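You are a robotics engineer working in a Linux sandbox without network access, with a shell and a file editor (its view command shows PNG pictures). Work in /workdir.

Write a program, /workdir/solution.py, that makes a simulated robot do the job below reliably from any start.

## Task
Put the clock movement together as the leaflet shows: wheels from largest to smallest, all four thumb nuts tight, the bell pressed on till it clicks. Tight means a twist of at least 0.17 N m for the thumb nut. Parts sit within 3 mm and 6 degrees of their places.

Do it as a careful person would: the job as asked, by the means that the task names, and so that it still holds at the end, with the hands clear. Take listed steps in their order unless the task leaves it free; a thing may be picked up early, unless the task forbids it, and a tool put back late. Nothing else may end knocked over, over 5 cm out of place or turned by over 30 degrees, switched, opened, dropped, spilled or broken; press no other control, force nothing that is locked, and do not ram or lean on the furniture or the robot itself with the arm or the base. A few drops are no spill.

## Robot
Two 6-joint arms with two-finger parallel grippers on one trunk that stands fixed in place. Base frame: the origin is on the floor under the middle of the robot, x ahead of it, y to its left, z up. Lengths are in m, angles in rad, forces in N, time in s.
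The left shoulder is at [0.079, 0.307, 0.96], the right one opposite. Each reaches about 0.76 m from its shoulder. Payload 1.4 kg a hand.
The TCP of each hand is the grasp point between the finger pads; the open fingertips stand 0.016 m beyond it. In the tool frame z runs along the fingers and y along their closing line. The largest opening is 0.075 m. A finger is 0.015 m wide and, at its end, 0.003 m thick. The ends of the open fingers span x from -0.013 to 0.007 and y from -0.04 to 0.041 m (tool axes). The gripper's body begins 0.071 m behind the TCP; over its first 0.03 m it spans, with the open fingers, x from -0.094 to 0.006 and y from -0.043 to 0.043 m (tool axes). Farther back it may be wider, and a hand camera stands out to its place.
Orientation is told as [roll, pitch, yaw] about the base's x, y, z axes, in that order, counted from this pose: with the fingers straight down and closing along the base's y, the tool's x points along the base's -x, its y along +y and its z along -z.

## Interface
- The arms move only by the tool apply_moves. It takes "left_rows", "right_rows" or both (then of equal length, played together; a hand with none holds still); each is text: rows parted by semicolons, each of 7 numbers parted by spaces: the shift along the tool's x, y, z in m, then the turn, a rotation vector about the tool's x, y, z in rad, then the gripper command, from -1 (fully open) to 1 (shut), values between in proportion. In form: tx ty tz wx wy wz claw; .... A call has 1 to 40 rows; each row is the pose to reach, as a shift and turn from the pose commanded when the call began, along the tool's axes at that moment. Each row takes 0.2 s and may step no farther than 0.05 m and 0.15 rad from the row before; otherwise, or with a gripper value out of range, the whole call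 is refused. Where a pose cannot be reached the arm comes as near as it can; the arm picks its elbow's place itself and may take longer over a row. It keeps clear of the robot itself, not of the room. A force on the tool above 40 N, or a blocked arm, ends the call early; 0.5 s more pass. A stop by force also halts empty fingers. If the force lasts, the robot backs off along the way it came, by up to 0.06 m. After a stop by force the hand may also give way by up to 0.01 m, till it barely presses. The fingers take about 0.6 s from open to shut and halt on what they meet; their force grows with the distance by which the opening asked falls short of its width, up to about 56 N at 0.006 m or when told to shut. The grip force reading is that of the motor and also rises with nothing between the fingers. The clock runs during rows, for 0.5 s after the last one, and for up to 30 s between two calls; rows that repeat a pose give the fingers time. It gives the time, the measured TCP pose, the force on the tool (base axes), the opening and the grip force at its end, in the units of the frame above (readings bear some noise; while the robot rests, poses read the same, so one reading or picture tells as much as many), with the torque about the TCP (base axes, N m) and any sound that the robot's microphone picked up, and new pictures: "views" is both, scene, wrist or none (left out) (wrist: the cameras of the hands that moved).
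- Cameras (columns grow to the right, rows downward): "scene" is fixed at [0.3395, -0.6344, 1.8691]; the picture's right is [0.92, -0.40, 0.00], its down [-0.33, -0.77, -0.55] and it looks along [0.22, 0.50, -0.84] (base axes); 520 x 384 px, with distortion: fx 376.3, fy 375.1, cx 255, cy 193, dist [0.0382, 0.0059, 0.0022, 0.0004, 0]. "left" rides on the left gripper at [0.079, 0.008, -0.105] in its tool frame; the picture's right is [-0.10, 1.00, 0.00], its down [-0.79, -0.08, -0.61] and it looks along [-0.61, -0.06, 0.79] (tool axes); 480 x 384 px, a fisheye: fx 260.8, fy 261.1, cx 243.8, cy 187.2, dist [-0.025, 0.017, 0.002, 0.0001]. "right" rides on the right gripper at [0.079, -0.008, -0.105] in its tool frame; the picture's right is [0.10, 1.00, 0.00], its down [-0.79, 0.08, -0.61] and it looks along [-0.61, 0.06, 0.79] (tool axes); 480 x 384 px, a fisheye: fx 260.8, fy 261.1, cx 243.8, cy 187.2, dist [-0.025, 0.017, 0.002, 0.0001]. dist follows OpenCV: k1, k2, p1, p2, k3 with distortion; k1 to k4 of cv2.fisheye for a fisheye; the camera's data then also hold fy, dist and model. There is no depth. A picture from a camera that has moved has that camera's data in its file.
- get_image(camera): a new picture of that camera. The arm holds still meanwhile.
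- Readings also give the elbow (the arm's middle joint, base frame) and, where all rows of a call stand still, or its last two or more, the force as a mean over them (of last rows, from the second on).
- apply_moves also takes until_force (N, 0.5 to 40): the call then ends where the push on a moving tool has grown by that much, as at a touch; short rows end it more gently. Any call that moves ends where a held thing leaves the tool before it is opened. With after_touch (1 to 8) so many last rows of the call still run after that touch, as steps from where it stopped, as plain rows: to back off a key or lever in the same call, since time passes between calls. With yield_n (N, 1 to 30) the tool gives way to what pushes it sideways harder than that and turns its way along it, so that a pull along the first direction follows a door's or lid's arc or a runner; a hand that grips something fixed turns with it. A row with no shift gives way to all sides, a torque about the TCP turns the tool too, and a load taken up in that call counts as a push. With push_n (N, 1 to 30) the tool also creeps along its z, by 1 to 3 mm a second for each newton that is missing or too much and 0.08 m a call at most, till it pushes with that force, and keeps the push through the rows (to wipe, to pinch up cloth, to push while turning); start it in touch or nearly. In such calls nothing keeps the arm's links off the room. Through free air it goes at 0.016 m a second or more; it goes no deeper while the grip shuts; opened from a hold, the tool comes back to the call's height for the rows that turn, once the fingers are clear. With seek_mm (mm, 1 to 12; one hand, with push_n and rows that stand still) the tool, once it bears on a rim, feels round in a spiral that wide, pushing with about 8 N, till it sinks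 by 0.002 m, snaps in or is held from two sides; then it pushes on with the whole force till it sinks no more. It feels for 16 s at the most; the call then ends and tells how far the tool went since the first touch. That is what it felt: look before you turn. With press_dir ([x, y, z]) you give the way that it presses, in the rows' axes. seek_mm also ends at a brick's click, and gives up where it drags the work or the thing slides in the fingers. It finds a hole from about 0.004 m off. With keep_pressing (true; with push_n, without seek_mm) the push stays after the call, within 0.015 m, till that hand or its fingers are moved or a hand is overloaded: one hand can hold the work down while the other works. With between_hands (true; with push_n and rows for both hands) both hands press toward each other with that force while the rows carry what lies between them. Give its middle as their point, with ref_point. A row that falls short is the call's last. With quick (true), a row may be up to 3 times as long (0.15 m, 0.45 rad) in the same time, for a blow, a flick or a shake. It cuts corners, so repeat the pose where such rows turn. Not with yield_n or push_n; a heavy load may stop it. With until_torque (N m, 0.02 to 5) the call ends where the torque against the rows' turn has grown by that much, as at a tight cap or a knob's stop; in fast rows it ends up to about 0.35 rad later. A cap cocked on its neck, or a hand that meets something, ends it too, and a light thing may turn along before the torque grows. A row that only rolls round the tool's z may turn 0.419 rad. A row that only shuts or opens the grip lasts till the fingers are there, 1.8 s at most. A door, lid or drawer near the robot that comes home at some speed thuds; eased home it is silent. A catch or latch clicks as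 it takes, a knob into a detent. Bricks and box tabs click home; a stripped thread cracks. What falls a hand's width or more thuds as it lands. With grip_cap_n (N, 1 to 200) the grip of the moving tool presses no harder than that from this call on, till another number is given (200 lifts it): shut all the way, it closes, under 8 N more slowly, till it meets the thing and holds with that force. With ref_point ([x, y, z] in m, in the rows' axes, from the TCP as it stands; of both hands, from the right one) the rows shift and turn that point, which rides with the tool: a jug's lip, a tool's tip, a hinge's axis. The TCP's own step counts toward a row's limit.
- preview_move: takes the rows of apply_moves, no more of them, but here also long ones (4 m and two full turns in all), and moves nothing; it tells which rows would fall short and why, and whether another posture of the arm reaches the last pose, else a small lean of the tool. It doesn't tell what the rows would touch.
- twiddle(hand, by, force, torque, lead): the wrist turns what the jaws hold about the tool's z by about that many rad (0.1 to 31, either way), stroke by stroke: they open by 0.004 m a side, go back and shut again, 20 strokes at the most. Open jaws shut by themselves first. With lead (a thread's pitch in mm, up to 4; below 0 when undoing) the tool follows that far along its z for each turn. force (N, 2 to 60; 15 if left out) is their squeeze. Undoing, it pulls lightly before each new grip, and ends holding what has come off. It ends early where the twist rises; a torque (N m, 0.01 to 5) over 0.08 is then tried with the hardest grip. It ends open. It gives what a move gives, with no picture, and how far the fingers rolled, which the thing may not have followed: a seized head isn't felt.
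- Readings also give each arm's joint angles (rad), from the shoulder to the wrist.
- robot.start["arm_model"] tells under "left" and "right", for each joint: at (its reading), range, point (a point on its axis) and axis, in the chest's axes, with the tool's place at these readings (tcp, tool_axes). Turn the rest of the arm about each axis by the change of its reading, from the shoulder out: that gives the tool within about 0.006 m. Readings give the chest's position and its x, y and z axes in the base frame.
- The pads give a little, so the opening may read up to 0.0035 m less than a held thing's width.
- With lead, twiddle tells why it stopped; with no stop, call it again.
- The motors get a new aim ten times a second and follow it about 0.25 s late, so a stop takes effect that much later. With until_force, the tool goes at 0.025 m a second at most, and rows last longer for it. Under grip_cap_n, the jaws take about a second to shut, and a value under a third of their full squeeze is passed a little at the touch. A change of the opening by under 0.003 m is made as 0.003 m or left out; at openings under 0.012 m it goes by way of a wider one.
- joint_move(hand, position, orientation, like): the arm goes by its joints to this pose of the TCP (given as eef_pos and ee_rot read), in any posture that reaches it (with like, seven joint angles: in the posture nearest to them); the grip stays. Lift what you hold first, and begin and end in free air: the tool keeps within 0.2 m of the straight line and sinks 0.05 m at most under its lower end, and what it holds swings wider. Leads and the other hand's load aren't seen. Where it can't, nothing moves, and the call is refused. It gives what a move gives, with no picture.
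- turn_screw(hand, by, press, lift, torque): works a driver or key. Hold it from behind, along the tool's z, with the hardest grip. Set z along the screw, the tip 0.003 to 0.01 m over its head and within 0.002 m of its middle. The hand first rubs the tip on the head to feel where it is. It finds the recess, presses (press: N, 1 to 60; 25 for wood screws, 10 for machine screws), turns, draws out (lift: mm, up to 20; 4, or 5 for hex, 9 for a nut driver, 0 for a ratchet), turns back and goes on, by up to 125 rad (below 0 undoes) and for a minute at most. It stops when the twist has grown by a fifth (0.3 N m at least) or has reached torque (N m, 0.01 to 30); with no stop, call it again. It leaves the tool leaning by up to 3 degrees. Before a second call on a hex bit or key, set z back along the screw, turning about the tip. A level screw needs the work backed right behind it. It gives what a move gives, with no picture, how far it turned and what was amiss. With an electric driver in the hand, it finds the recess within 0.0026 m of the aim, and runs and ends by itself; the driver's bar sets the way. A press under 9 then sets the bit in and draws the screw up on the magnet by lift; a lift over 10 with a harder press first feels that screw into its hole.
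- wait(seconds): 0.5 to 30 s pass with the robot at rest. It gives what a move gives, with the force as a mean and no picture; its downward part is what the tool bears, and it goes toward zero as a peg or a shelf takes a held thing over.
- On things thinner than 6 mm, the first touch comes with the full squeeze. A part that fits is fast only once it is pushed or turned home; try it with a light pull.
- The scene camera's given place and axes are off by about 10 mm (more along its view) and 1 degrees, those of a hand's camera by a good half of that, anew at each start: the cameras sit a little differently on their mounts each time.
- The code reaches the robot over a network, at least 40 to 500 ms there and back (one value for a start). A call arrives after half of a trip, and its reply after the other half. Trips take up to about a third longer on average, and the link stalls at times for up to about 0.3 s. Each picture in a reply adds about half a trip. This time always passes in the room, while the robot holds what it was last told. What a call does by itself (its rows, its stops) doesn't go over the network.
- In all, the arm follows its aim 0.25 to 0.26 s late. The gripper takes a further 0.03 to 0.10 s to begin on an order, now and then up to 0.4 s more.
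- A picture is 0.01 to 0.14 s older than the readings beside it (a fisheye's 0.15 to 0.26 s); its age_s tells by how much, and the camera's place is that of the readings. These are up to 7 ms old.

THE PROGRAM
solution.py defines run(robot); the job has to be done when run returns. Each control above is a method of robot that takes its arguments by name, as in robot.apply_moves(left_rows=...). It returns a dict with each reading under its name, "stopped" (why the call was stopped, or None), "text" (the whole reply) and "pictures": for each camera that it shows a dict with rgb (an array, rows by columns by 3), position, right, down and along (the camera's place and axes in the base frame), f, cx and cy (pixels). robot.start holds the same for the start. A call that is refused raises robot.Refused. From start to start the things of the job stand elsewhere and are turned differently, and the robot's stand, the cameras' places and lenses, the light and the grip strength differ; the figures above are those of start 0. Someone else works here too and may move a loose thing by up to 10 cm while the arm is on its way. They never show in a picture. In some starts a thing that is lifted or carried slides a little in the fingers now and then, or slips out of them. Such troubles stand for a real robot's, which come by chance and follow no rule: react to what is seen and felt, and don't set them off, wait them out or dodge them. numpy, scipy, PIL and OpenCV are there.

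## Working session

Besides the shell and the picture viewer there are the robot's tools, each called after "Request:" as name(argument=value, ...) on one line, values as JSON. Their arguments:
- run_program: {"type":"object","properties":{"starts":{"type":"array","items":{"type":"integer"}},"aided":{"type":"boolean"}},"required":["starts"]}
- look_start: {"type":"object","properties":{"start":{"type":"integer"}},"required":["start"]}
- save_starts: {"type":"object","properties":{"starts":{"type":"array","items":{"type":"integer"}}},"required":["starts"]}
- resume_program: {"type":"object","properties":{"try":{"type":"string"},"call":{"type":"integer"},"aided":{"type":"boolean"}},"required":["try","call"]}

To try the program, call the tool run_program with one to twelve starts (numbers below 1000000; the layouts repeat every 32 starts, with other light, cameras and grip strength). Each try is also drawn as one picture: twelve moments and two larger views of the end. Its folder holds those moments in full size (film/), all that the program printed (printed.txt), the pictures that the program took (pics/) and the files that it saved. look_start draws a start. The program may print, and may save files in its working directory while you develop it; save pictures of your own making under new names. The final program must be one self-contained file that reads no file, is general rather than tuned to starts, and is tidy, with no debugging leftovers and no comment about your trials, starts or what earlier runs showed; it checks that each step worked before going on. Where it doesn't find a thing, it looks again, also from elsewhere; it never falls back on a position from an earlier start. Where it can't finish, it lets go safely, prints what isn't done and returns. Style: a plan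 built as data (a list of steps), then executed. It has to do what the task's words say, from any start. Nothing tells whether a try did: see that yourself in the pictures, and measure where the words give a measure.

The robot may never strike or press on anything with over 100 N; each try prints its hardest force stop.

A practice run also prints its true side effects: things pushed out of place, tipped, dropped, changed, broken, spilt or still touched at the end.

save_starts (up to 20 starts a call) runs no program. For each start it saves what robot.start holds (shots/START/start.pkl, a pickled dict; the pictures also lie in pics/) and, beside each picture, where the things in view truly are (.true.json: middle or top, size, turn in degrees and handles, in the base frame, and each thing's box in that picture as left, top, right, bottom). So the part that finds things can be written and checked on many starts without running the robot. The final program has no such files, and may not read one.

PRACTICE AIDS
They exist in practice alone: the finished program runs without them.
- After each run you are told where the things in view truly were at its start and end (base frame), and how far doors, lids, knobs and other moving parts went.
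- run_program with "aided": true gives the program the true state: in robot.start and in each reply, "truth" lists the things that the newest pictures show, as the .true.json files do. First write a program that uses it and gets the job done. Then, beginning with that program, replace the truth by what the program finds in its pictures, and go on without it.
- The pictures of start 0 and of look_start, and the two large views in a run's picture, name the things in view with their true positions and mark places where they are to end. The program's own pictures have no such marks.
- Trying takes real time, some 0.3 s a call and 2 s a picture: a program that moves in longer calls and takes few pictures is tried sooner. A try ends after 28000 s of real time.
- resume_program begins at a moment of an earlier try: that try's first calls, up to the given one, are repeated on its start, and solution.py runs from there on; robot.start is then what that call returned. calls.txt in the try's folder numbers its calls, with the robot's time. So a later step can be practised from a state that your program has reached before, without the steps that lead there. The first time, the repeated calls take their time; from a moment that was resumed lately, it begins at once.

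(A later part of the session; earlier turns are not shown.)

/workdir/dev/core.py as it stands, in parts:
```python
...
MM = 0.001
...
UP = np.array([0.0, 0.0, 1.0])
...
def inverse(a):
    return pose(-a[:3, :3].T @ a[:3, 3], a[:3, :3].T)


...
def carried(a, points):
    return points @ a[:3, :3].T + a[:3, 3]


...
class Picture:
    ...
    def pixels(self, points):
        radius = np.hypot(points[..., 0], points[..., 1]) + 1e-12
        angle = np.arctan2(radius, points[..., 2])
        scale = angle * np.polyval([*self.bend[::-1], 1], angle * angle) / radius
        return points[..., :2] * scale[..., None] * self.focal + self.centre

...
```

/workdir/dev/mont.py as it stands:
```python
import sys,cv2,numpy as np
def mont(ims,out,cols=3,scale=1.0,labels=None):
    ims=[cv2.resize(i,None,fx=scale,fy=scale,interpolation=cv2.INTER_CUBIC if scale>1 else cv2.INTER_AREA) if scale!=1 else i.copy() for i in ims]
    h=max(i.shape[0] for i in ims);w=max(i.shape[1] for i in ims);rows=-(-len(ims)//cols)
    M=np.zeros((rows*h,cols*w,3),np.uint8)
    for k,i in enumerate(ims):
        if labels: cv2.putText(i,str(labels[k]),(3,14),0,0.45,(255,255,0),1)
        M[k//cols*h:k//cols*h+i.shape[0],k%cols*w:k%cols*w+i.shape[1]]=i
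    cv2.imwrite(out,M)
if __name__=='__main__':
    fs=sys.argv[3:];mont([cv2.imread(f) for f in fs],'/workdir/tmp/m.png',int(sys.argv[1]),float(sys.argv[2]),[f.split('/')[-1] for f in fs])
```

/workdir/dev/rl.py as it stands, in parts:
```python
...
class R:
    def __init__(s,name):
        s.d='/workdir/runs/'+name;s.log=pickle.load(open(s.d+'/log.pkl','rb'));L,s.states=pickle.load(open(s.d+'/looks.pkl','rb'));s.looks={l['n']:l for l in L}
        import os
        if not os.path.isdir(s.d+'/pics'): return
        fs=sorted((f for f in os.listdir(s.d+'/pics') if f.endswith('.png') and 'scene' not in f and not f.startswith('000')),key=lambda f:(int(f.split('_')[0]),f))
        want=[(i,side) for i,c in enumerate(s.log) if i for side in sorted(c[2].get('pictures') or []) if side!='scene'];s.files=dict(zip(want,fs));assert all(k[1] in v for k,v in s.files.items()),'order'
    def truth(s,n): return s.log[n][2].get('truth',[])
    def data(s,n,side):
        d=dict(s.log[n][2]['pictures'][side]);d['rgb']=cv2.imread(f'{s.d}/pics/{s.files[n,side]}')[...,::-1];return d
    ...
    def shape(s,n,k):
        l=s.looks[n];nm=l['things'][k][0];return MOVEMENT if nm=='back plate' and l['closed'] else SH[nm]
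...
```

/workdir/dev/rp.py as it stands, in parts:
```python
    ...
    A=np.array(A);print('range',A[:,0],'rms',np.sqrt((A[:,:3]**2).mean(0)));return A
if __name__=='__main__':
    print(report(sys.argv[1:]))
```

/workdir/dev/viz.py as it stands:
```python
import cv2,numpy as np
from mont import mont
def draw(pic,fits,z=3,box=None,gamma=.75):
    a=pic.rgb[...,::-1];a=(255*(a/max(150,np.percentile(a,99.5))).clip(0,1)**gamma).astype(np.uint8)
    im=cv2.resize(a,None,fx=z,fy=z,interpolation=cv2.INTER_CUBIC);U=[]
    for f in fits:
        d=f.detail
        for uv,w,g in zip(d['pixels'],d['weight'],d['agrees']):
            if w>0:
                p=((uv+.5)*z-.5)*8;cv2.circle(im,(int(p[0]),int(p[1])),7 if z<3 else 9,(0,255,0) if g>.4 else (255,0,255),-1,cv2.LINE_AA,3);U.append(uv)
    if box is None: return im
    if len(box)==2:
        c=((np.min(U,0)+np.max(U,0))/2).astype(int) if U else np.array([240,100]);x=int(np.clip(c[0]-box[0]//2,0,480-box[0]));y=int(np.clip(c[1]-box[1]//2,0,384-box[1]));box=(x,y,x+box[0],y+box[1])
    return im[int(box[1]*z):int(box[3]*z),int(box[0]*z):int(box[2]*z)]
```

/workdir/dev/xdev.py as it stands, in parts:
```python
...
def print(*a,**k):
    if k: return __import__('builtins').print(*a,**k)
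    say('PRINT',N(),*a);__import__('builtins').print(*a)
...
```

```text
The clock movement is put together.

start 184: the program ran to its end; ended at 2681 s after 890 calls; force stops 0; side effects: none; picture: runs/026_start184/film.png
truly, at the start (base frame, m): clock back plate middle [0.446, -0.015, 0.803], turned 134.0 degrees; spring barrel middle [0.394, 0.279, 0.788], turned -92.0 degrees; large wheel middle [0.396, 0.356, 0.788], turned -92.0 degrees; middle wheel middle [0.392, 0.206, 0.788], turned -92.0 degrees; small wheel middle [0.39, 0.143, 0.788], turned -92.0 degrees; blued pillar middle [0.328, 0.338, 0.789], turned -92.0 degrees; blued pillar middle [0.326, 0.282, 0.789], turned -92.0 degrees; blued pillar middle [0.324, 0.226, 0.789], turned -92.0 degrees; blued pillar middle [0.323, 0.17, 0.789], turned -92.0 degrees; clock front plate middle [0.388, -0.205, 0.786], turned -90.0 degrees; thumb nut middle [0.528, -0.449, 0.767], turned 40.0 degrees; thumb nut middle [0.516, -0.197, 0.767], turned 82.0 degrees; thumb nut middle [0.445, -0.492, 0.767], turned -10.0 degrees; thumb nut middle [0.382, -0.436, 0.767], turned 102.0 degrees; copper bell middle [0.414, -0.339, 0.774], turned 106.0 degrees; plate rest middle [0.388, -0.205, 0.765], turned -90.0 degrees
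truly, at the end (base frame, m): clock back plate middle [0.378, -0.019, 0.803], turned 145.0 degrees; spring barrel middle [0.409, -0.037, 0.811], turned -134.0 degrees; large wheel middle [0.376, -0.03, 0.811], turned -153.0 degrees; middle wheel middle [0.369, -0.001, 0.811], turned -139.0 degrees; small wheel middle [0.342, -0.001, 0.811], turned -76.0 degrees; blued pillar middle [0.405, -0.086, 0.812], turned -122.0 degrees; blued pillar middle [0.451, -0.02, 0.812], turned -105.0 degrees; clock front plate middle [0.378, -0.018, 0.849], turned -35.0 degrees; thumb nut middle [0.45, -0.02, 0.843], turned 126.0 degrees; thumb nut middle [0.404, -0.086, 0.843], turned 79.0 degrees; thumb nut middle [0.352, 0.049, 0.843], turned 36.0 degrees; thumb nut middle [0.306, -0.017, 0.843], turned 146.0 degrees; copper bell middle [0.378, -0.018, 0.859], turned 154.0 degrees; green baize board middle [0.361, 0.253, 0.772], turned -92.0 degrees; plate rest middle [0.388, -0.205, 0.765], turned -90.0 degrees; desk fan vanes middle [0.603, -0.7, 1.025], turned to 0.0 degrees (shut 0.0, open 180.0)
truly, parts that move: sewing drawer number seven slides from 0 (shut) to 133 (open) mm: 0 at the start, 0 to 0 on the way, 0 at the end; sewing drawer number nine slides from 0 (shut) to 133 (open) mm: 0 at the start, 0 to 0 on the way, 0 at the end; sewing drawer number ten slides from 0 (shut) to 133 (open) mm: 0 at the start, 0 to 0 on the way, 0 at the end; sewing drawer number twelve slides from 0 (shut) to 133 (open) mm: 0 at the start, 0 to 0 on the way, 0 at the end; sewing drawer number eight slides from 0 (shut) to 133 (open) mm: 0 at the start, 0 to 0 on the way, 0 at the end; top desk drawer slides from 0 (shut) to 351 (open) mm: 0 at the start, 0 to 0 on the way, 0 at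 the end; sewing drawer number three slides from 0 (shut) to 133 (open) mm: 0 at the start, 0 to 0 on the way, 0 at the end; sewing drawer number thirteen slides from 0 (shut) to 133 (open) mm: 0 at the start, 0 to 0 on the way, 0 at the end
The clock movement is put together.

start 186: the program ran to its end; ended at 2752 s after 986 calls; force stops 0; side effects: movement plate rest was pushed out of place; picture: runs/026_start186/film.png
truly, at the start (base frame, m): clock back plate middle [0.361, -0.073, 0.803], turned -92.0 degrees; spring barrel middle [0.503, 0.202, 0.788], turned -81.0 degrees; large wheel middle [0.491, 0.278, 0.788], turned -81.0 degrees; middle wheel middle [0.514, 0.13, 0.788], turned -81.0 degrees; small wheel middle [0.524, 0.067, 0.788], turned -81.0 degrees; blued pillar middle [0.427, 0.247, 0.789], turned -81.0 degrees; blued pillar middle [0.436, 0.192, 0.789], turned -81.0 degrees; blued pillar middle [0.444, 0.137, 0.789], turned -81.0 degrees; blued pillar middle [0.453, 0.081, 0.789], turned -81.0 degrees; clock front plate middle [0.544, -0.147, 0.776], turned -60.0 degrees; thumb nut middle [0.568, -0.321, 0.767], turned 105.0 degrees; thumb nut middle [0.389, -0.33, 0.767], turned 132.0 degrees; thumb nut middle [0.52, -0.289, 0.767], turned -87.0 degrees; thumb nut middle [0.414, -0.399, 0.767], turned -141.0 degrees; copper bell middle [0.486, -0.433, 0.774], turned 166.0 degrees; plate rest middle [0.388, -0.255, 0.765], turned -90.0 degrees
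truly, at the end (base frame, m): clock back plate middle [0.361, -0.073, 0.803], turned -92.0 degrees; spring barrel middle [0.36, -0.037, 0.811], turned -115.0 degrees; large wheel middle [0.372, -0.069, 0.811], turned -140.0 degrees; middle wheel middle [0.351, -0.091, 0.811], turned -56.0 degrees; small wheel middle [0.367, -0.113, 0.811], turned -116.0 degrees; blued pillar middle [0.319, -0.132, 0.812], turned -128.0 degrees; blued pillar middle [0.324, -0.012, 0.812], turned -115.0 degrees; blued pillar middle [0.399, -0.135, 0.812], turned -115.0 degrees; blued pillar middle [0.404, -0.015, 0.812], turned -96.0 degrees; clock front plate middle [0.361, -0.073, 0.849], turned -92.0 degrees; thumb nut middle [0.403, -0.015, 0.843], turned 142.0 degrees; thumb nut middle [0.319, -0.132, 0.843], turned 48.0 degrees; thumb nut middle [0.399, -0.135, 0.843], turned -157.0 degrees; thumb nut middle [0.323, -0.012, 0.843], turned -101.0 degrees; copper bell middle [0.361, -0.073, 0.859], turned -142.0 degrees; plate rest middle [0.398, -0.2, 0.765], turned -85.0 degrees
truly, parts that move: sewing drawer number ten slides from 0 (shut) to 133 (open) mm: 0 at the start, 0 to 0 on the way, 0 at the end; sewing drawer number seven slides from 0 (shut) to 133 (open) mm: 0 at the start, 0 to 0 on the way, 0 at the end; sewing drawer number eight slides from 0 (shut) to 133 (open) mm: 0 at the start, 0 to 0 on the way, 0 at the end; sewing drawer number thirteen slides from 0 (shut) to 133 (open) mm: 0 at the start, 0 to 0 on the way, 0 at the end; sewing drawer number three slides from 0 (shut) to 133 (open) mm: 0 at the start, 0 to 0 on the way, 0 at the end; sewing drawer number nine slides from 0 (shut) to 133 (open) mm: 0 at the start, 0 to 0 on the way, 0 at the end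; sewing drawer number fourteen slides from 0 (shut) to 133 (open) mm: 0 at the start, 0 to 0 on the way, 0 at the end; sewing drawer number four slides from 0 (shut) to 133 (open) mm: 0 at the start, 0 to 0 on the way, 0 at the end
Trouble with "put the middle wheel on its pin": the left arm was stopped (stopped in row 5 (left hand): the held thing left the tool; the commanded pose is now the measured one)
Trouble with "screw thumb nut 4 tight": the right arm was stopped (stopped in row 6 (right hand): the held thing left the tool; the commanded pose is now the measured one)
Trouble with "press the bell on": the bell is not where it was
The clock movement is put together.

start 190: the program ran to its end; ended at 2495 s after 952 calls; force stops 0; side effects: none; picture: runs/026_start190/film.png
truly, at the start (base frame, m): clock back plate middle [0.608, 0.036, 0.803], turned 73.0 degrees; spring barrel middle [0.445, 0.28, 0.788], turned -91.0 degrees; large wheel middle [0.446, 0.357, 0.788], turned -91.0 degrees; middle wheel middle [0.444, 0.207, 0.788], turned -91.0 degrees; small wheel middle [0.443, 0.144, 0.788], turned -91.0 degrees; blued pillar middle [0.378, 0.338, 0.789], turned -91.0 degrees; blued pillar middle [0.377, 0.282, 0.789], turned -91.0 degrees; blued pillar middle [0.376, 0.226, 0.789], turned -91.0 degrees; blued pillar middle [0.375, 0.17, 0.789], turned -91.0 degrees; clock front plate middle [0.464, -0.191, 0.786], turned -14.0 degrees; thumb nut middle [0.595, -0.115, 0.767], turned -8.0 degrees; thumb nut middle [0.452, -0.328, 0.767], turned -103.0 degrees; thumb nut middle [0.616, -0.175, 0.767], turned 157.0 degrees; thumb nut middle [0.524, -0.414, 0.767], turned -60.0 degrees; copper bell middle [0.429, -0.51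, 0.774], turned 99.0 degrees; green baize board middle [0.414, 0.252, 0.772], turned -91.0 degrees
truly, at the end (base frame, m): clock back plate middle [0.419, -0.008, 0.803], turned 61.0 degrees; spring barrel middle [0.403, -0.04, 0.811], turned -133.0 degrees; large wheel middle [0.407, -0.007, 0.811], turned -151.0 degrees; middle wheel middle [0.436, 0.003, 0.811], turned -118.0 degrees; blued pillar middle [0.413, 0.064, 0.812], turned -130.0 degrees; blued pillar middle [0.355, -0.042, 0.812], turned -139.0 degrees; blued pillar middle [0.425, -0.08, 0.812], turned -114.0 degrees; blued pillar middle [0.483, 0.025, 0.812], turned -101.0 degrees; clock front plate middle [0.419, -0.008, 0.849], turned 61.0 degrees; thumb nut middle [0.425, -0.08, 0.843], turned -13.0 degrees; thumb nut middle [0.355, -0.041, 0.843], turned -79.0 degrees; thumb nut middle [0.483, 0.025, 0.843], turned 173.0 degrees; thumb nut middle [0.413, 0.064, 0.843], turned -20.0 degrees; copper bell middle [0.419, -0.008, 0.859], turned 169.0 degrees; green baize board middle [0.411, 0.252, 0.772], turned -91.0 degrees; plate rest middle [0.438, -0.205, 0.765], turned -90.0 degrees
truly, parts that move: sewing drawer number ten slides from 0 (shut) to 133 (open) mm: 0 at the start, 0 to 0 on the way, 0 at the end; sewing drawer number eight slides from 0 (shut) to 133 (open) mm: 0 at the start, 0 to 0 on the way, 0 at the end; sewing drawer number seven slides from 0 (shut) to 133 (open) mm: 0 at the start, 0 to 0 on the way, 0 at the end; sewing drawer number three slides from 0 (shut) to 133 (open) mm: 0 at the start, 0 to 0 on the way, 0 at the end; sewing drawer number nine slides from 0 (shut) to 133 (open) mm: 0 at the start, 0 to 0 on the way, 0 at the end; sewing drawer number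 four slides from 0 (shut) to 133 (open) mm: 0 at the start, 0 to 0 on the way, 0 at the end; sewing drawer number five slides from 0 (shut) to 133 (open) mm: 0 at the start, 0 to 0 on the way, 0 at the end; desk fan speed dial turns from 0 (shut) to 120 (open) degrees: 0 at the start, 0 to 0 on the way, 0 at the end
The clock movement is put together.

start 187: the program ran to its end; ended at 3328 s after 1284 calls; force stops 1, the hardest at 40 N; side effects: none; picture: runs/026_start187/film.png
truly, at the start (base frame, m): clock back plate middle [0.614, -0.059, 0.803], turned -93.0 degrees; spring barrel middle [0.499, 0.116, 0.788], turned -89.0 degrees; large wheel middle [0.497, 0.193, 0.788], turned -89.0 degrees; middle wheel middle [0.5, 0.044, 0.788], turned -89.0 degrees; small wheel middle [0.502, -0.019, 0.788], turned -89.0 degrees; blued pillar middle [0.429, 0.172, 0.789], turned -89.0 degrees; blued pillar middle [0.431, 0.116, 0.789], turned -89.0 degrees; blued pillar middle [0.432, 0.06, 0.789], turned -89.0 degrees; blued pillar middle [0.433, 0.004, 0.789], turned -89.0 degrees; clock front plate middle [0.425, -0.313, 0.786], turned 75.0 degrees; thumb nut middle [0.538, -0.361, 0.767], turned 176.0 degrees; thumb nut middle [0.487, -0.179, 0.767], turned -148.0 degrees; thumb nut middle [0.513, -0.528, 0.767], turned 131.0 degrees; thumb nut middle [0.594, -0.293, 0.767], turned 112.0 degrees; copper bell middle [0.578, -0.44, 0.774], turned -164.0 degrees; plate rest middle [0.417, -0.326, 0.765], turned -108.0 degrees
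truly, at the end (base frame, m): clock back plate middle [0.42, -0.13, 0.803], turned -7.0 degrees; spring barrel middle [0.384, -0.128, 0.811], turned -150.0 degrees; large wheel middle [0.417, -0.119, 0.811], turned -78.0 degrees; middle wheel middle [0.437, -0.142, 0.811], turned -19.0 degrees; small wheel middle [0.459, -0.128, 0.811], turned -106.0 degrees; blued pillar middle [0.356, -0.163, 0.812], turned -127.0 degrees; blued pillar middle [0.365, -0.084, 0.812], turned -119.0 degrees; blued pillar middle [0.475, -0.177, 0.812], turned -124.0 degrees; blued pillar middle [0.484, -0.097, 0.812], turned -111.0 degrees; clock front plate middle [0.419, -0.13, 0.849], turned 174.0 degrees; thumb nut middle [0.365, -0.084, 0.843], turned -78.0 degrees; thumb nut middle [0.355, -0.163, 0.843], turned 0.0 degrees; thumb nut middle [0.475, -0.177, 0.843], turned -164.0 degrees; thumb nut middle [0.484, -0.097, 0.843], turned -167.0 degrees; copper bell middle [0.419, -0.13, 0.859], turned -125.0 degrees; plate rest middle [0.417, -0.326, 0.765], turned -108.0 degrees
truly, parts that move: sewing drawer number six slides from 0 (shut) to 133 (open) mm: 0 at the start, 0 to 0 on the way, 0 at the end; sewing drawer number eight slides from 0 (shut) to 133 (open) mm: 0 at the start, 0 to 0 on the way, 0 at the end; sewing drawer number three slides from 0 (shut) to 133 (open) mm: 0 at the start, 0 to 0 on the way, 0 at the end; sewing drawer number nine slides from 0 (shut) to 133 (open) mm: 0 at the start, 0 to 0 on the way, 0 at the end; sewing drawer number four slides from 0 (shut) to 133 (open) mm: 0 at the start, 0 to 0 on the way, 0 at the end; sewing drawer number ten slides from 0 (shut) to 133 (open) mm: 0 at the start, 0 to 0 on the way, 0 at the end
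Trouble with "bring the back plate within reach": the right arm was stopped (stopped in row 7 (right hand): the held thing left the tool; the commanded pose is now the measured one)
Trouble with "put the spring barrel on its pin": the left arm was stopped (stopped in row 6 (left hand): the force on the tool passed its limit at 40 N (the readings are from after the stop); the commanded pose is now the measured one)
The clock movement is put together.

start 166: the program ran to its end; ended at 2539 s after 985 calls; force stops 0; side effects: none; picture: runs/026_start166/film.png
truly, at the start (base frame, m): clock back plate middle [0.366, 0.016, 0.803], turned -97.0 degrees; spring barrel middle [0.473, 0.31, 0.788], turned -69.0 degrees; large wheel middle [0.445, 0.381, 0.788], turned -69.0 degrees; middle wheel middle [0.499, 0.242, 0.788], turned -69.0 degrees; small wheel middle [0.522, 0.183, 0.788], turned -69.0 degrees; blued pillar middle [0.388, 0.338, 0.789], turned -69.0 degrees; blued pillar middle [0.409, 0.286, 0.789], turned -69.0 degrees; blued pillar middle [0.429, 0.234, 0.789], turned -69.0 degrees; blued pillar middle [0.449, 0.182, 0.789], turned -69.0 degrees; clock front plate middle [0.484, -0.37, 0.776], turned 50.0 degrees; thumb nut middle [0.543, -0.037, 0.767], turned -39.0 degrees; thumb nut middle [0.327, -0.387, 0.767], turned 157.0 degrees; thumb nut middle [0.473, -0.009, 0.767], turned 66.0 degrees; thumb nut middle [0.424, -0.248, 0.767], turned -141.0 degrees; copper bell middle [0.49, -0.209, 0.774], turned -97.0 degrees; plate rest middle [0.388, -0.155, 0.765], turned -90.0 degrees
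truly, at the end (base frame, m): clock back plate middle [0.366, 0.017, 0.803], turned -97.0 degrees; spring barrel middle [0.367, 0.053, 0.811], turned -107.0 degrees; large wheel middle [0.377, 0.02, 0.811], turned -149.0 degrees; middle wheel middle [0.354, 0.0, 0.811], turned -108.0 degrees; small wheel middle [0.368, -0.022, 0.811], turned -102.0 degrees; blued pillar middle [0.399, -0.047, 0.812], turned -108.0 degrees; blued pillar middle [0.412, 0.072, 0.812], turned -85.0 degrees; clock front plate middle [0.365, 0.018, 0.849], turned 84.0 degrees; thumb nut middle [0.412, 0.072, 0.843], turned 53.0 degrees; thumb nut middle [0.319, -0.038, 0.843], turned -156.0 degrees; thumb nut middle [0.333, 0.081, 0.843], turned 41.0 degrees; thumb nut middle [0.399, -0.047, 0.843], turned -55.0 degrees; copper bell middle [0.365, 0.018, 0.859], turned -61.0 degrees; green baize board middle [0.451, 0.274, 0.772], turned -69.0 degrees; plate rest middle [0.388, -0.155, 0.765], turned -90.0 degrees; desk fan vanes middle [0.603, -0.65, 1.025], turned to 0.0 degrees (shut 0.0, open 180.0)
truly, parts that move: sewing drawer number ten slides from 0 (shut) to 133 (open) mm: 0 at the start, 0 to 0 on the way, 0 at the end; sewing drawer number seven slides from 0 (shut) to 133 (open) mm: 0 at the start, 0 to 0 on the way, 0 at the end; sewing drawer number five slides from 0 (shut) to 133 (open) mm: 0 at the start, 0 to 0 on the way, 0 at the end; sewing drawer number eight slides from 0 (shut) to 133 (open) mm: 0 at the start, 0 to 0 on the way, 0 at the end; sewing drawer number three slides from 0 (shut) to 133 (open) mm: 0 at the start, 0 to 0 on the way, 0 at the end; desk fan vanes turns from 0 (shut) to 180 (open) degrees: 0 at the start, 0 to 0 on the way, 0 at the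 end
The clock movement is put together.
```

```bash
cd /workdir; awk '/^STEP 13/{f=1} f' runs/026_start181/log.txt | grep -v "^    look" | cut -c1-200 | awk '/stroke/{n++; if(n>14 && n%12) next} {print}' | head -90
```

```text
STEP 13 616 t1738 real2624 screw thumb nut 2 tight
  PICK 616 thumb nut right t20 take14 give32 c3.3 [ 467.6 -198.1  760.3]
   centre 627 [-0.6  0.2 -0.1]
  picked 630 open 22.2 pinch [-2.1  0.  11.3] true [ -20. -237.   34.] tilt 2 yaw -100.0 est [ -19.2 -235.6   34. ]
  SETDOWN 630 [400.9 143.9 760. ]
   SINK 638 0.6 F [0.5 0.6 5.1]
  PICK 641 thumb nut left t8 take-24 give-27 c4.3 [404.1 145.5 760.1]
   centre 674 [-1.7 -2.8 -0.1]
  picked 677 open 22.2 pinch [-3.8  0.1  8. ] true [-15. 113.  28.] tilt 8 yaw -94.0 est [-16.3 112.3  31.9]
  !! 678 apply_moves stopped in row 4 (left hand): the held thing left the tool; the commanded pose is now the measured one None
PRINT 678 Trouble with "screw thumb nut 2 tight": the left arm was stopped (stopped in row 4 (left hand): the held thing left the tool; the commanded pose is now the measured one)
  LOOKFOR 682 thumb nut
  fallen? 685 3 True est [359.3 123.  759.6] tilt 0 yaw 0
  FOUND 685 est [359.3 123.  759.6] tilt 0 yaw 0 
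  PICK 685 thumb nut left t8 take-1 give-27 c5.1 [359.3 123.  759.6]
PRINT 696 Trouble with "screw thumb nut 2 tight": the fingers did not get round the thumb nut
  PICK 700 thumb nut left t8 take59 give-27 c9.1 [357.9 123.2 756.5]
   centre 707 [ 0.4  0.2 -0.7]
  picked 710 open 22.0 pinch [-1.4 -0.1 12.3] true [-56. 106.  36.] tilt 178 yaw -54.0 est [-54.4 106.4  31.4]
   aim 716 [-0.2 -0.   0. ]
   SINK 723 -5.9 F [-0.4  0.   4.3]
   aim 729 [-0.3 -0.3  0. ]
   SINK 736 -1.4 F [-3.   0.9  4.4]
   aim 744 [0.1 0.  0. ]
   SINK 750 -1.6 F [-3.1  1.2  3. ]
   aim 763 [ 0.4 -0.5  0. ]
   SINK 769 -1.4 F [-1.5  0.6  2.9]
   aim 774 [-0.  -0.1  0. ]
   SINK 779 -0.0 F [-1.2  0.   4.1]
   aim 789 [-0.4  0.2  0. ]
   SINK 795 -1.3 F [-1.4  1.1  4. ]
   aim 798 [0.6 0.4 0. ]
   SINK 804 -0.5 F [-3.   1.6  3.8]
   aim 810 [-0.6  0.   0. ]
   SINK 815 -4.7 F [-0.1 -0.2  0.2]
  over 816 [-3.6  2.   1.4] seat [60.  39.4 82. ] true [59. 42. 81.] tilt 166 yaw -139.0 est [56.4 41.4 83.4]
  lowered 818 [-2.2  1.4 -0. ] F [-0.2 -0.2 -0.2] open 22.0 true [59. 41. 81.] tilt 166 yaw -140.0 est [57.8 40.8 82. ]
  MOUNTED 821 [-0.4 -0.8 -8.7] true [60. 39. 76.] tilt 180 yaw -142.0 est [59.6 38.6 73.3]
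  RUN 821 left t8 take43 give-97 c5.5
   centre 829 [-0.9 -0.1 -0.8]
   stroke 831 140 twists [] open [22.2] true [60. 39. 76.] tilt 180 yaw -142.0 est [56.8 38.4 74.6]
   centre 839 [-1.8 -0.2  0.8]
   stroke 841 139 twists [5.] open [22.0] true [60. 39. 76.] tilt 180 yaw 73.0 est [56.8 38.5 74.4]
   centre 854 [0.1 0.2 0.4]
   stroke 856 139 twists [4.] open [22.0] true [61. 40. 76.] tilt 180 yaw -76.0 est [57.  38.5 74.6]
   centre 861 [0.2 1.1 0.5]
   stroke 863 139 twists [1.] open [22.0] true [60. 39. 76.] tilt 180 yaw 148.0 est [57.  38.6 74.3]
   centre 864 [ 0.1 -0.1 -0.3]
   stroke 866 139 twists [5.] open [22.0] true [60. 40. 76.] tilt 180 yaw 13.0 est [57.  38.6 74.1]
   centre 867 [-0.6  1.3 -1.4]
   stroke 869 139 twists [-1.] open [22.0] true [60. 39. 76.] tilt 180 yaw -121.0 est [57.  38.7 74.2]
   centre 870 [ 0.  -0.1  1.2]
   stroke 872 139 twists [-1.] open [22.0] true [60. 40. 76.] tilt 180 yaw 105.0 est [57.  38.7 74.2]
   centre 873 [-0.2  0.3 -1.1]
   stroke 875 139 twists [0.] open [22.2] true [60. 40. 76.] tilt 180 yaw -30.0 est [57.  38.7 73.9]
   centre 876 [ 0.2 -0.8 -0.7]
   stroke 878 139 twists [3.] open [22.2] true [60. 40. 76.] tilt 180 yaw -168.0 est [57.1 38.7 74. ]
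   centre 879 [ 0.2  2.2 -1.9]
   stroke 881 139 twists [-1.] open [22.2] true [60. 40. 76.] tilt 180 yaw 57.0 est [57.2 38.8 74.4]
   centre 882 [-0.2 -0.5  0.3]
   stroke 884 139 twists [1.] open [22.2] true [60. 40. 76.] tilt 180 yaw -76.0 est [57.2 38.8 74.6]
   centre 885 [ 0.2  0.2 -1.2]
   stroke 887 139 twists [-2.] open [22.0] true [60. 39. 76.] tilt 180 yaw 146.0 est [57.2 38.8 74.5]
   centre 888 [0.7 0.8 0.3]
   stroke 890 139 twists [3.] open [22.0] true [60. 39. 76.] tilt 180 yaw 14.0 est [57.2 38.9 74.5]
   centre 891 [-0.2  0.2 -1. ]
   stroke 893 139 twists [-0.] open [22.2] true [60. 39. 76.] tilt 180 yaw -120.0 est [57.2 38.8 74.4]
   centre 894 [-0.9  0.3  0.5]
   centre 897 [-1.1  0.   0.5]
   centre 900 [0.4 0.2 0.1]
   centre 903 [1.  0.1 1.6]
   centre 906 [-0.2  0.8 -0.5]
   centre 909 [-0.6  0.5  0.2]
   centre 912 [-0.2 -0.  -0.4]
   centre 915 [1.4 0.4 0.2]
   centre 918 [ 1.2 -0.1  0.2]
   centre 921 [-0.7  0.4 -0. ]
   stroke 923 139 twists [6.] open [22.0] true [60. 39. 76.] tilt 180 yaw -31.0 est [57.3 38.7 74.5]
  ran 926 9.27 turns idle [ 5.  4.  1.  5. -1. -1.  0.  3. -1.  1. -2.  3. -0.  5. -1.  5.  3.  2.  3.  4.  2.  5.  6.  3.] true [60. 39. 76.] tilt 180 yaw -31.0 est [57.3 38.7 74.5]
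   centre 931 [ 0.6  0.  -0.6]
  loose 946 idle 0.03 true [60. 39. 76.] tilt 180 yaw -168.0 est [57.4 38.8 74.7] ([0.417, 0.034, 0.803], 12.0)
PRINT 946 Trouble with "screw thumb nut 2 tight": the thumb nut does not get tight
  MOUNTED 950 [-2.6 -0.6 -7.3] true [60. 39. 76.] tilt 180 yaw -168.0 est [57.4 38.8 74.7]
  RUN 953 left t8 take43 give-97 c5.5
   centre 962 [-0.1 -0.1  0.2]
   centre 979 [-0.9  0.5 -1. ]
   centre 982 [-0.3  1.3 -0.2]
   centre 985 [ 0.9 -0.9  0.6]
   centre 994 [-0.6  0.4  1.1]
   centre 997 [1.1 0.5 0.4]
```

```bash
cd /workdir; awk '/^STEP 15/{f=1} f' runs/026_start186/log.txt | grep -v "^    look" | grep -v stroke | cut -c1-200 | head -50; cd dev; python - <<'E'
from rl import *
r=R('026_start186');last=None
for n,c in enumerate(r.log):
    for t in c[2].get('truth',[]):
        if t['name']=='plate rest':
            p=tuple(t['centre'][:2])+(t['yaw'],)
            if p!=last: print(n,p);last=p
E
```

```text
STEP 15 712 t2016 real3338 screw thumb nut 4 tight
  PICK 712 thumb nut right t8 take-4 give31 c4.3 [ 409.3 -325.2  760.4]
   centre 717 [ 0.1  0.  -0.2]
  picked 720 open 23.8 pinch [-1.3  0.1 11.3] true [255.  29.  35.] tilt 2 yaw 132.0 est [252.3  26.1  34.1]
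  !! 721 apply_moves stopped in row 6 (right hand): the held thing left the tool; the commanded pose is now the measured one thud
PRINT 721 Trouble with "screw thumb nut 4 tight": the right arm was stopped (stopped in row 6 (right hand): the held thing left the tool; the commanded pose is now the measured one)
  LOOKFOR 725 thumb nut
  fallen? 728 3 True est [ 354.9 -463.   760.7] tilt 90 yaw 159
  FOUND 728 est [ 354.9 -463.   760.7] tilt 90 yaw 159 true [ 333. -470.  772.] tilt 90
  ROLL 728 est [ 354.9 -463.   760.7] tilt 90 yaw 159 true [ 333. -470.  772.] tilt 90
  PICK 728 thumb nut right t45 take-21 give-94 c25.4 [ 354.9 -463.   760.7]
   centre 736 [-0.4 -0.9 -0.3]
  picked 739 open 22.3 pinch [-2.1  0.  11.4] true [392. -22.  35.] tilt 92 yaw -109.0 est [388.3 -23.8  35.8]
  SETDOWN 739 [ 449.3 -328.   760. ]
   SINK 746 1.3 F [-0.3  0.9  2.9]
  rolled 749 est [ 449.3 -326.9  760. ] tilt 6 yaw 85 true [ 429. -333.  767.] tilt 180
  LOOKFOR 749 thumb nut
  fallen? 752 3 True est [ 449.1 -327.3  759.2] tilt 180 yaw 2
  FOUND 752 est [ 449.1 -327.3  759.2] tilt 180 yaw 2 true [ 429. -333.  767.] tilt 180
  ROLL 752 est [ 449.1 -327.3  759.2] tilt 180 yaw 2 true [ 429. -333.  767.] tilt 180
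  PICK 752 thumb nut right t-30 take61 give60 c136.4 [ 449.1 -327.3  759.2]
   centre 756 [ 0.6 -0.7  1.2]
  picked 759 open 23.8 pinch [-1.3  0.8 11.6] true [260.  72.  32.] tilt 178 yaw -117.0 est [255.1  72.2  30.3]
  SETDOWN 759 [ 449.1 -336.5  760. ]
   SINK 767 0.5 F [-2.6  0.4  4.6]
  rolled 770 est [ 442.4 -341.1  759.5] tilt 102 yaw 59 true [ 423. -344.  772.] tilt 90
  LOOKFOR 770 thumb nut
  fallen? 773 3 True est [ 441.6 -335.8  760.3] tilt 90 yaw 64
  FOUND 773 est [ 441.6 -335.8  760.3] tilt 90 yaw 64 true [ 423. -344.  772.] tilt 90
  ROLL 773 est [ 441.6 -335.8  760.3] tilt 90 yaw 64 true [ 423. -344.  772.] tilt 90
  PICK 773 thumb nut right t-35 take64 give60 c33.4 [ 441.6 -335.8  760.3]
   centre 777 [0.4 0.7 1.3]
  picked 780 open 22.1 pinch [-1.2  0.  13.4] true [270.  66.  28.] tilt 91 yaw -30.0 est [265.6  66.5  27.4]
  SETDOWN 780 [ 449.4 -336.1  760. ]
   SINK 789 -1.1 F [-3.6  1.2  3.6]
  rolled 792 est [ 449.3 -338.1  759.9] tilt 10 yaw 59 true [ 430. -341.  767.] tilt 0
  LOOKFOR 792 thumb nut
  fallen? 795 3 True est [ 449.4 -333.9  760.7] tilt 0 yaw 0
  FOUND 795 est [ 449.4 -333.9  760.7] tilt 0 yaw 0 true [ 430. -341.  767.] tilt 0
  PICK 795 thumb nut right t8 take-5 give31 c4.2 [ 449.4 -333.9  760.7]
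   centre 799 [-0.6 -0.4 -0.3]
  picked 802 open 23.8 pinch [-2.   0.1 11. ] true [265.  70.  33.] tilt 2 yaw 36.0 est [260.9  68.8  31.9]
   aim 813 [ 0.2 -0.1  0. ]
   SINK 817 0.8 F [-2.1 -0.4  3.1]
   aim 829 [0.1 0.4 0. ]
   SINK 834 -5.1 F [-1.8  0.5  2.2]
  over 835 [ 0.5 -0.2 -0. ] seat [ 60.  -39.4  82. ] true [ 60. -40.  82.] tilt 0 yaw 71.0 est [ 60.5 -39.6  82. ]
  lowered 837 [ 0.5 -0.4  0. ] F [1.1 1.1 2.6] open 23.8 true [ 60. -40.  82.] tilt 0 yaw 71.0 est [ 60.5 -39.8  82. ]
  MOUNTED 840 [ 0.  -0.4 -0.5] true [ 60. -40.  82.] tilt 0 yaw 71.0 est [ 60.  -39.8  81.5]
  RUN 840 right t8 take101 give-39 c5.5
0 (0.388, -0.255, -90.0)
721 (0.398, -0.2, -85.0)
```

```bash
cd /workdir; sed -n 270,334p src/20_shapes.py; cat src/72_right.py; cat dev/s72.py | head -30
```

```text
MOVEMENT = Shape(
    oblong(72.3, 51.5, PLATE_TOP, BRASS) + sheet(FRONT_TOP) + ball(2.5, FRONT_SEAT + 31.9, GREY)
    + [edge for at in PINS for edge in ring(HUB_RADIUS, PLATE_TOP + WHEEL_HEIGHT - 0.3, GREY, at)]
    + [edge for at in STUDS for edge in rod(3.2, 78, 85, GREY, at, 1.5) + ring(2.6, 87.3, GREY, at, 0.7, facing=-1)
       + rod(5.7, 41, 45, BLUE, at) + rod(6.6, 50, 54, BLUE, at) + ring(7.6, 31.5, BLUE, at, facing=1)],
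    BACK_PLATE.solids + stacked(FRONT_PLATE, 0, 0, FRONT_SEAT) + [Solid(5.2, PLATE_TOP, FRONT_SEAT, at) for at in STUDS]
    + [solid for shape, at in zip(WHEELS, PINS) for solid in stacked(shape, *at, PLATE_TOP)], False, 0.42)
TURNED = {WHEELS[0]: Turned([(25.2, 1.6, 4.6), (21.7, 4.6, 17.2), (HUB_RADIUS, 17.2, WHEEL_HEIGHT)], (120,), BRASS),
          WHEELS[1]: Turned([(22.6, 17.1, 20.1), (6.4, 0, 17.1), (HUB_RADIUS, 20.1, WHEEL_HEIGHT)], (46, 128)),
          WHEELS[2]: Turned([(18, 20.1, 23.1), (6.4, 0, 20.1), (HUB_RADIUS, 23.1, WHEEL_HEIGHT)], (61, 123)),
          WHEELS[3]: Turned([(13.2, 24.4, 27.4), (6.4, 0, 24.4), (HUB_RADIUS, 27.4, WHEEL_HEIGHT)], (74, 116)),
          PILLAR: Turned([(6.1, 6, 36), (7.8, 0, 3), (7.8, 39, PILLAR_HEIGHT)], (90, 76), BLUE, 3.2,
                         ring(3.2, 0, DARK, weight=2) + ring(3.2, PILLAR_HEIGHT, DARK, weight=2)
                         + ring(7.5, 0.3, ANY) + ring(7.5, 41.7, ANY) + rod(7.7, 0, 3, BLUE) + rod(5.8, 5, 17, BLUE)
                         + rod(6.6, 18, 24, BLUE) + rod(5.8, 25, 37, BLUE) + rod(7.7, 39, PILLAR_HEIGHT, BLUE)),
          NUT: Turned([(12.3, 4.5, NUT_HEIGHT), (6.5, 0, 4.5)], (90, 180), STEEL, 2.6, band(12.3, 4.7, 13.8, 2) + band(6.5, 0.2, 4, 1)),
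          BELL: Turned([(21.6, 0.3, 6), (7, 15, 27)], (125, 180), COPPER, 0)}


def bar(half_x, half_y, high, at, low=0):
    corners = np.array([[1, 1], [-1, 1], [-1, -1], [1, -1]]) * [half_x + 3, half_y + 3] + at
    rim = np.vstack([np.linspace(a, b, 8) for a, b in zip(corners, np.roll(corners, 1, 0))])
    return np.array([(*point, z) for point in rim for z in (low, high)]) * MM


# Bars and pins, whose edges are easily taken for those of a fallen part.
BARS = {REST: [bar(5, 56, REST_HEIGHT, (x, 0)) for x in (-35, 35)] + [bar(30, 6, REST_HEIGHT, (0, 0))],
        BACK_PLATE: [bar(0, 0, high, at, PLATE_TOP) for high, group in ((STUD_TOP, STUDS), (PIN_TOP, PINS)) for at in group],
        FRONT_PLATE: [bar(0, 0, FRONT_SHEET, at) for at in STUDS] + [bar(3, 3, POST_PIN_TOP, (0, 0))],
        MOVEMENT: [bar(half, half, high, at, PLATE_TOP) for half, high in ((3, FRONT_SEAT - 8), (0, STUD_TOP)) for at in STUDS]
        + [bar(3, 3, FRONT_SEAT, at, FRONT_SEAT - 3) for at in PINS] + [bar(0, 0, FRONT_SEAT + POST_PIN_TOP, (0, 0), FRONT_TOP)],
        TRAY: [bar(130, 3, BAIZE, (0, y)) for y in (-58.5, 58.5)] + [bar(3, 62, BAIZE, (x, 0)) for x in (-127, 127)]}

# A finger's outline in the tool frame, y counted from its pad: the back edge, the end, then the outer edge.
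FINGER = np.array([[-62.5, 3, -50], [-9.1, -0.2, 12.4], [5.3, 0.15, 16], [5.4, 2.85, 16], [6.2, 7.5, -12.1], [6.3, 23.4, -50]])
FINGER_PARTS = [np.vstack([FINGER[1:5], [[-30, 1, -12], [6.2, 0, -12]]]),
                np.vstack([FINGER[[0, 4, 5]], [[-30, 1, -12], [6.2, 0, -12], [6.3, 2, -62], [6.3, 24, -62]]])]


@lru_cache
def hand_points(opening):
    """Points on the fingers, on the gripper's body and round the camera, in the tool frame."""
    finger = []
    for z in (16, 12, 8, 4, 0, -5, -10, -16, -23, -31, -40, -50, -60):
        rear, thick = np.interp(z, (-60, 12.4, 16), (-71, -9.1, 3)), np.interp(z, (-60, -50, -12, 16), (24, 23.4, 7.5, 2.9))
        for part in np.linspace(0, 1, 3 + int((6 - rear) / 5)):
            finger += [(6 + (rear - 6) * part, y, z) for y in (0, thick + (3 - thick) * part)]
    finger = np.array(finger) + [0, opening / MM / 2, 0]
    body = [(x, y, z) for z, count in ((-71, 11), (-115, 5)) for x in np.linspace(-94, 6, count) for y in np.linspace(-43, 43, count)]
    camera = [(x, y, z) for y in np.linspace(-30, 30, 8)
              for x, z in [(x, -89) for x in np.linspace(57, 101, 6)] + [(101, z) for z in (-101, -114, -127)]]
    return np.vstack([finger, finger * [1, -1, 1], body, camera]) * MM


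def fingers(opening):
    edges = []
    for side in (1, -1):
        corners = (FINGER + [0, opening / MM / 2, 0]) * [1, side, 1]
        parts = [(0.25, 0.95, (1, side, -1)), (0.1, 0.9, (0, side, -1)), (0.1, 0.9, (-1, 0, -1)),
                 (0.05, 0.95, (0, -side, 0)), (0.05, 0.75, (0, -side, 0))]
        for a, b, (first, last, inward) in zip(corners, corners[1:], parts):
            edges += line(a + (b - a) * first, a + (b - a) * last, unit(np.array(inward, float)), SOOT, pitch=4)
    return Shape(edges, [], False)




# ---------------------------------------------------------------- standing up a part that has fallen

LEANS = np.arange(-40, 46, 5) * DEG
ACROSS = np.array([90, -90, 65, -65, 0]) * DEG
SKEWS = np.array([0, 15, -15, 35, -35, 60, -60, 90]) * DEG


class Righter(Handler):
    def ways_to_take(self, arm, thing):
        """Grips of a fallen part, each as cost, heading and lean. The best ones lie square across its axis."""
        bearing = arm.heading_to(thing.place)
        if thing.shape.tilt > 3:
            headings = [(0, bearing + turn) for turn in ACROSS]
        else:
            headings = [(abs(skew) / DEG, bearing + wrapped(yaw_of(thing.pose) + skew + half - bearing))
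                        for skew in SKEWS for half in (0, math.pi)]
        for skew, heading in headings:
            for lean in LEANS:
                cost = self.awkwardness(arm, thing, thing.place, heading, lean, WIDER_TO_TAKE, 0.036)
                if cost < math.inf:
                    yield 4 * cost + 2 * skew + 0.5 * tilt_cost(abs(lean)), heading, lean

    def ways_to_give(self, arm, thing, free):
        """For each lean the best open spot, and a heading at which the part lies handy for a further turn."""
        stops = sorted(free, key=lambda option: max(0.4, arm.distance_to(option[0][:3, 3])) - 2 * min(option[1], 0.07))[:40:4]
        for lean in LEANS:
            cost, k, heading = min(((self.awkwardness(arm, thing, stop[:3, 3], heading, lean, WIDER_TO_LEAVE, 0.036)
                                     + 8 * (turn == 0) + 0.3 * k, k, heading)
                                    for k, (stop, _) in enumerate(stops) for turn in ACROSS
                                    for heading in [arm.heading_to(stop[:3, 3]) + turn]), default=(math.inf, 0, 0))
            if cost < math.inf:
                yield cost + 0.5 * tilt_cost(abs(lean)), heading, lean, stops[k][0][:3, 3]

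    def roll_over(self, thing):
        """Takes a fallen part, turns it toward upright by as much as the hand can lean, and sets it down."""
        plans, free = [], self.free_poses(thing, thing.standing)
        for arm in self.arms:
            takes = list(self.ways_to_take(arm, thing))
            for more, give, end, stop in self.ways_to_give(arm, thing, free) if takes else ():
                for cost, take, start in takes:
                    axis = spin((0, start - end, 0)) @ spin(-UP * take) @ (thing.pose @ thing.shape.lie)[:3, 2]
                    axis = -axis if thing.standing is PILLAR and axis[2] < 0 else axis
                    left = math.atan2(np.hypot(*axis[:2]), axis[2])
                    plans.append((Stance(cost + more + left / DEG, arm, start, take, give), end, axis, left, stop))
        if not plans:
            thing.lose()
            raise Trouble(f'no hand can take the fallen {thing.name}')
        stance, end, axis, left, stop = min(plans, key=lambda plan: plan[0].cost)
        self.pick(thing, stance)
        spot, yaw = carried(thing.local.value, UP * thing.shape.spot), math.atan2(axis[1], axis[0])
        thing.shape = Fallen(TURNED[thing.standing], left)
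        axes = hand_pose((0, 0, 0), -yaw, end)[:3, :3].T
        thing.put(stance.arm, pose(spot, axes) @ pose(-UP * thing.shape.spot), thing.doubt(0.5, 0.5, 2, 0.5))
        self.set_down(stance.arm, upright(*stop, stance.give + yaw), stance.give)

    def stand_up(self, thing):
        """Sees to it that the thing's place is known and that it stands upright."""
        for _ in range(6):
            if not thing.known:
                self.look_for(thing)
            if not thing.fallen:
                return
            if isinstance(thing.bearer, Arm):
                self.put_away(thing.bearer)
            else:
                self.roll_over(thing)
            thing.lose()
        raise Trouble(f'the {thing.name} could not be stood up')
from s71 import *
ims=[]
for c in map(int,sys.argv[1:]):
    r,job,th,L,centre,tilt=prep(c);job.compare([o for o in job.things if o is not job.chest],L)
    for lk in (L+L)[:3]:
        with lk:
            p=lk.picture.pixels(carried(inverse(lk.limb.camera),centre));x,y=np.clip(p,[40,40],[440,344]).astype(int)
            ims.append(cv2.resize(lk.picture.rgb[y-40:y+40,x-40:x+40,::-1].astype(np.uint8),None,fx=3,fy=3,interpolation=cv2.INTER_CUBIC))
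cv2.imwrite('../tmp/m.png',np.vstack([np.hstack(ims[i:i+6]) for i in range(0,len(ims),6)]))
```

```bash
cd /workdir/dev; cat > s84.py <<'E'
from rl import *
import sys
# s84 RUN zoom n[:x,y,z]...  plain pictures (or crops round a true point in mm)
r=R(sys.argv[1]);Z=float(sys.argv[2]);ims=[]
for a in sys.argv[3:]:
    n,*p=a.split(':');n=int(n)
    for side in sorted(r.log[n][2].get('pictures') or []):
        d=r.data(n,side);im=d['rgb'][...,::-1].copy()
        if p:
            l=r.looks.get(n);name=p[0];T=[t for t in r.truth(n) if name in t['name']]
            T=sorted(T,key=lambda t:np.linalg.norm(np.array(t['centre'][:2])-np.array(eval(p[1]))*MM)) if len(p)>1 else T
            if not T: continue
            b=T[0].get('box');b=b[side] if isinstance(b,dict) else b;cx,cy=int((b[0]+b[2])/2),int((b[1]+b[3])/2);h=int(160/Z)
            im=np.pad(im,((h,h),(h,h),(0,0)))[cy:cy+2*h,cx:cx+2*h];im=cv2.resize(im,(320,320),interpolation=cv2.INTER_CUBIC)
        else: im=cv2.resize(im,None,fx=Z,fy=Z,interpolation=cv2.INTER_CUBIC)
        cv2.putText(im,str(n),(5,20),0,.6,(255,255,255),2);ims.append(im)
W=max(1,1400//ims[0].shape[1]);ims+=[ims[0]*0]*(-len(ims)%W if len(ims)>W else 0)
cv2.imwrite('../tmp/m.png',np.vstack([np.hstack(ims[i:i+W]) for i in range(0,len(ims),W)]))
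E
python s84.py 026_start186 0.95 714 717 718 720 721 726; python - <<'E'
from rl import *
r=R('026_start186')
for n in range(712,723):
    o=r.log[n][2];print(n,np.array(o['right_eef_pos'])*1000,o['right_opening'],[(t['name'][-4:],t['centre'],t['yaw']) for t in o.get('truth',[]) if t['name'] in('plate rest',)])
print([t for t in r.truth(717) if 'nut' in t['name']][0])
E
```

```text
Traceback (most recent call last):
  File "<stdin>", line 4, in <module>
KeyError: 'right_eef_pos'
```

View /workdir/tmp/m.png

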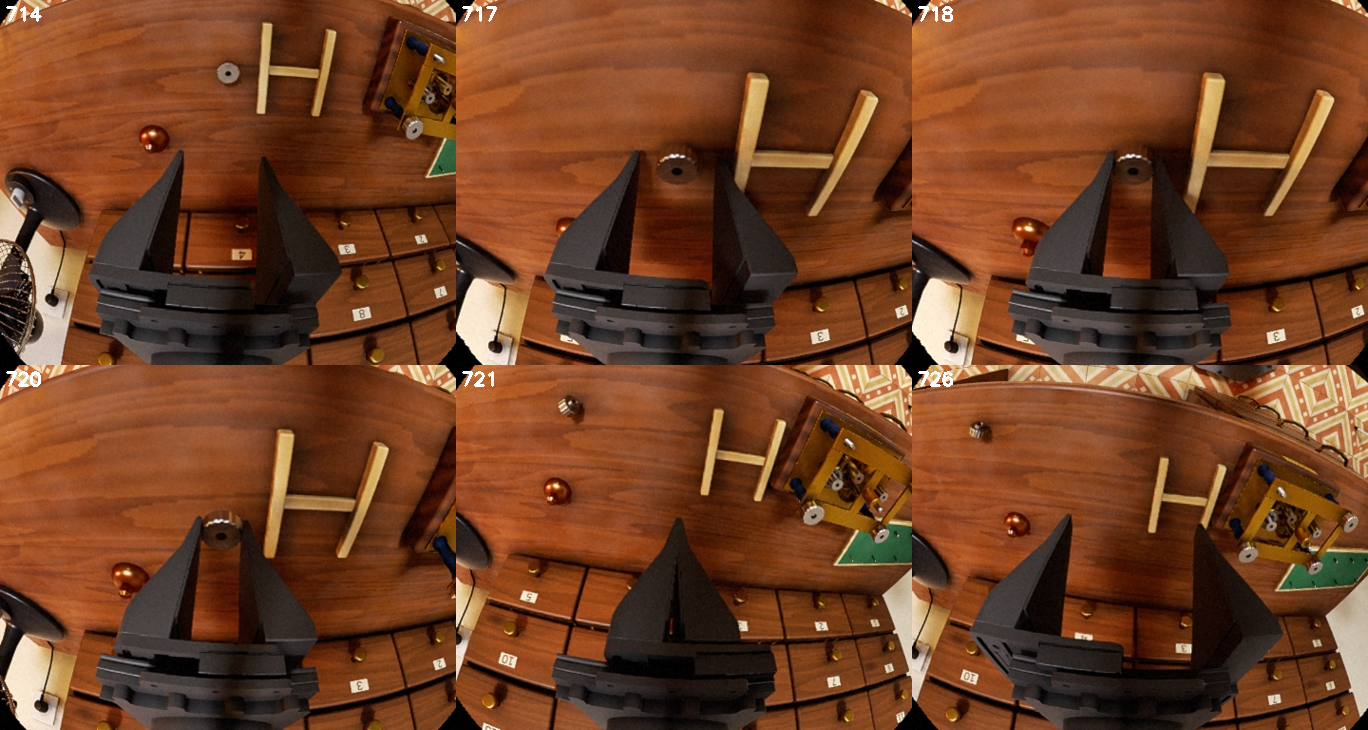

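```bash
cd /workdir/dev; cat > s85.py <<'E'
from rl import *
import sys
# crops round a believed thing: RUN k n...
def crop(r,n,p,h=28,S=220):
    side=[s for s in r.log[n][2]['pictures']][0];d=r.data(n,side);P=Picture(d);l=r.looks.get(n)
    q=P.pixels(carried(inverse(l['camera']),p));x,y=q.round().astype(int)
    im=np.pad(d['rgb'][...,::-1],((h,h),(h,h),(0,0)))[y:y+2*h,x:x+2*h];im=cv2.resize(im,(S,S),interpolation=cv2.INTER_CUBIC).copy();cv2.putText(im,str(n),(5,20),0,.6,(255,255,255),2);return im
if __name__=='__main__':
  ims=[]
  for a in sys.argv[1:]:
    run,name,ns=a.split(':');r=R(run)
    for n in eval(ns):
        if n not in r.looks: continue
        l=r.looks[n];T=[t for t in l['things'] if t[0]==name];t=min(T,key=lambda t:np.linalg.norm(t[1][:3,3]-l['tool'][:3,3]));ims.append(crop(r,n,t[1][:3,3]+UP*.007))
  W=6;ims+=[ims[0]*0]*(-len(ims)%W);cv2.imwrite('../tmp/m.png',np.vstack([np.hstack(ims[i:i+W]) for i in range(0,len(ims),W)]))
E
python s85.py "026_start181:thumb nut:[686,687,688,701,703,707,708,710,711,821,822,823]" "026_start181:thumb nut:[642,643,644,674,675,677]" "026_start186:thumb nut:[753,754,756,757,759,796]"; grep -E "look (68[6-8]|70[1-9]|710|711|82[1-3]) " ../runs/026_start181/log.txt | cut -c1-150
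```

```text
    look 686 l bpl:50 tnn:36- tnn:81 play [0.9 0.6 0.9] 
    look 687 l bpl:50 tnn:71 tnn:63 play [-0.1 -0.5  1.6] 
    look 688 l bpl:54 bb:89 tnn:53 tnn:87 play [ 1.2 -0.4  0.2] 
    look 701 l bpl:53 tnn:41- tnn:65 play [-0.2 -0.1 -0.1] 
    look 702 l bpl:50 tnn:73 tnn:82 play [-1.  -0.2  0.2] 
    look 703 l bpl:53 bb:89 tnn:62 tnn:82 play [ 0.8 -0.1 -0.1] 
    look 704 l bpl:51 tnn:81 tnn:77 play [0.5 0.3 0.9] 
    look 705 l bpl:51 tnn:59 play [-2.3 -0.6  0. ] 
    look 706 l bpl:48 tnn:56 play [-1.1  1.  -1.7] 
    look 707 l bpl:42- tnn:48 play [-0.6  0.7 -0.7] 
    look 708 l bpl:47 tnn:56 play [-0.6  1.3 -1.3] true [-50. 101.   0.] tilt 180 yaw -54.0 est [-51.9 101.3  -2.6]
    look 710 l bpl:54 bb:18- tnn:59 play [-2.1 -1.5  1.3] true [-56. 106.  36.] tilt 178 yaw -54.0 est [-54.4 106.4  31.4]
    look 711 l bpl:45 bb:92 tnn:79 tnn:51 play [ 1.  -1.9  0.5] true [ 53.  43. 153.] tilt 171 yaw -140.0 est [ 55.   39.7 150.2]
    look 821 l bpl:47 bb:91 tnn:58 tnn:83 play [0.6 0.4 1.4] 
    look 822 l bb:91 bpl:40- tnn:70 tnn:81 play [ 0.9 -0.1 -0. ] 
    look 823 l bb:86 bpl:50 tnn:50 tnn:74 play [-0.7 -0.5 -0.8] 
```

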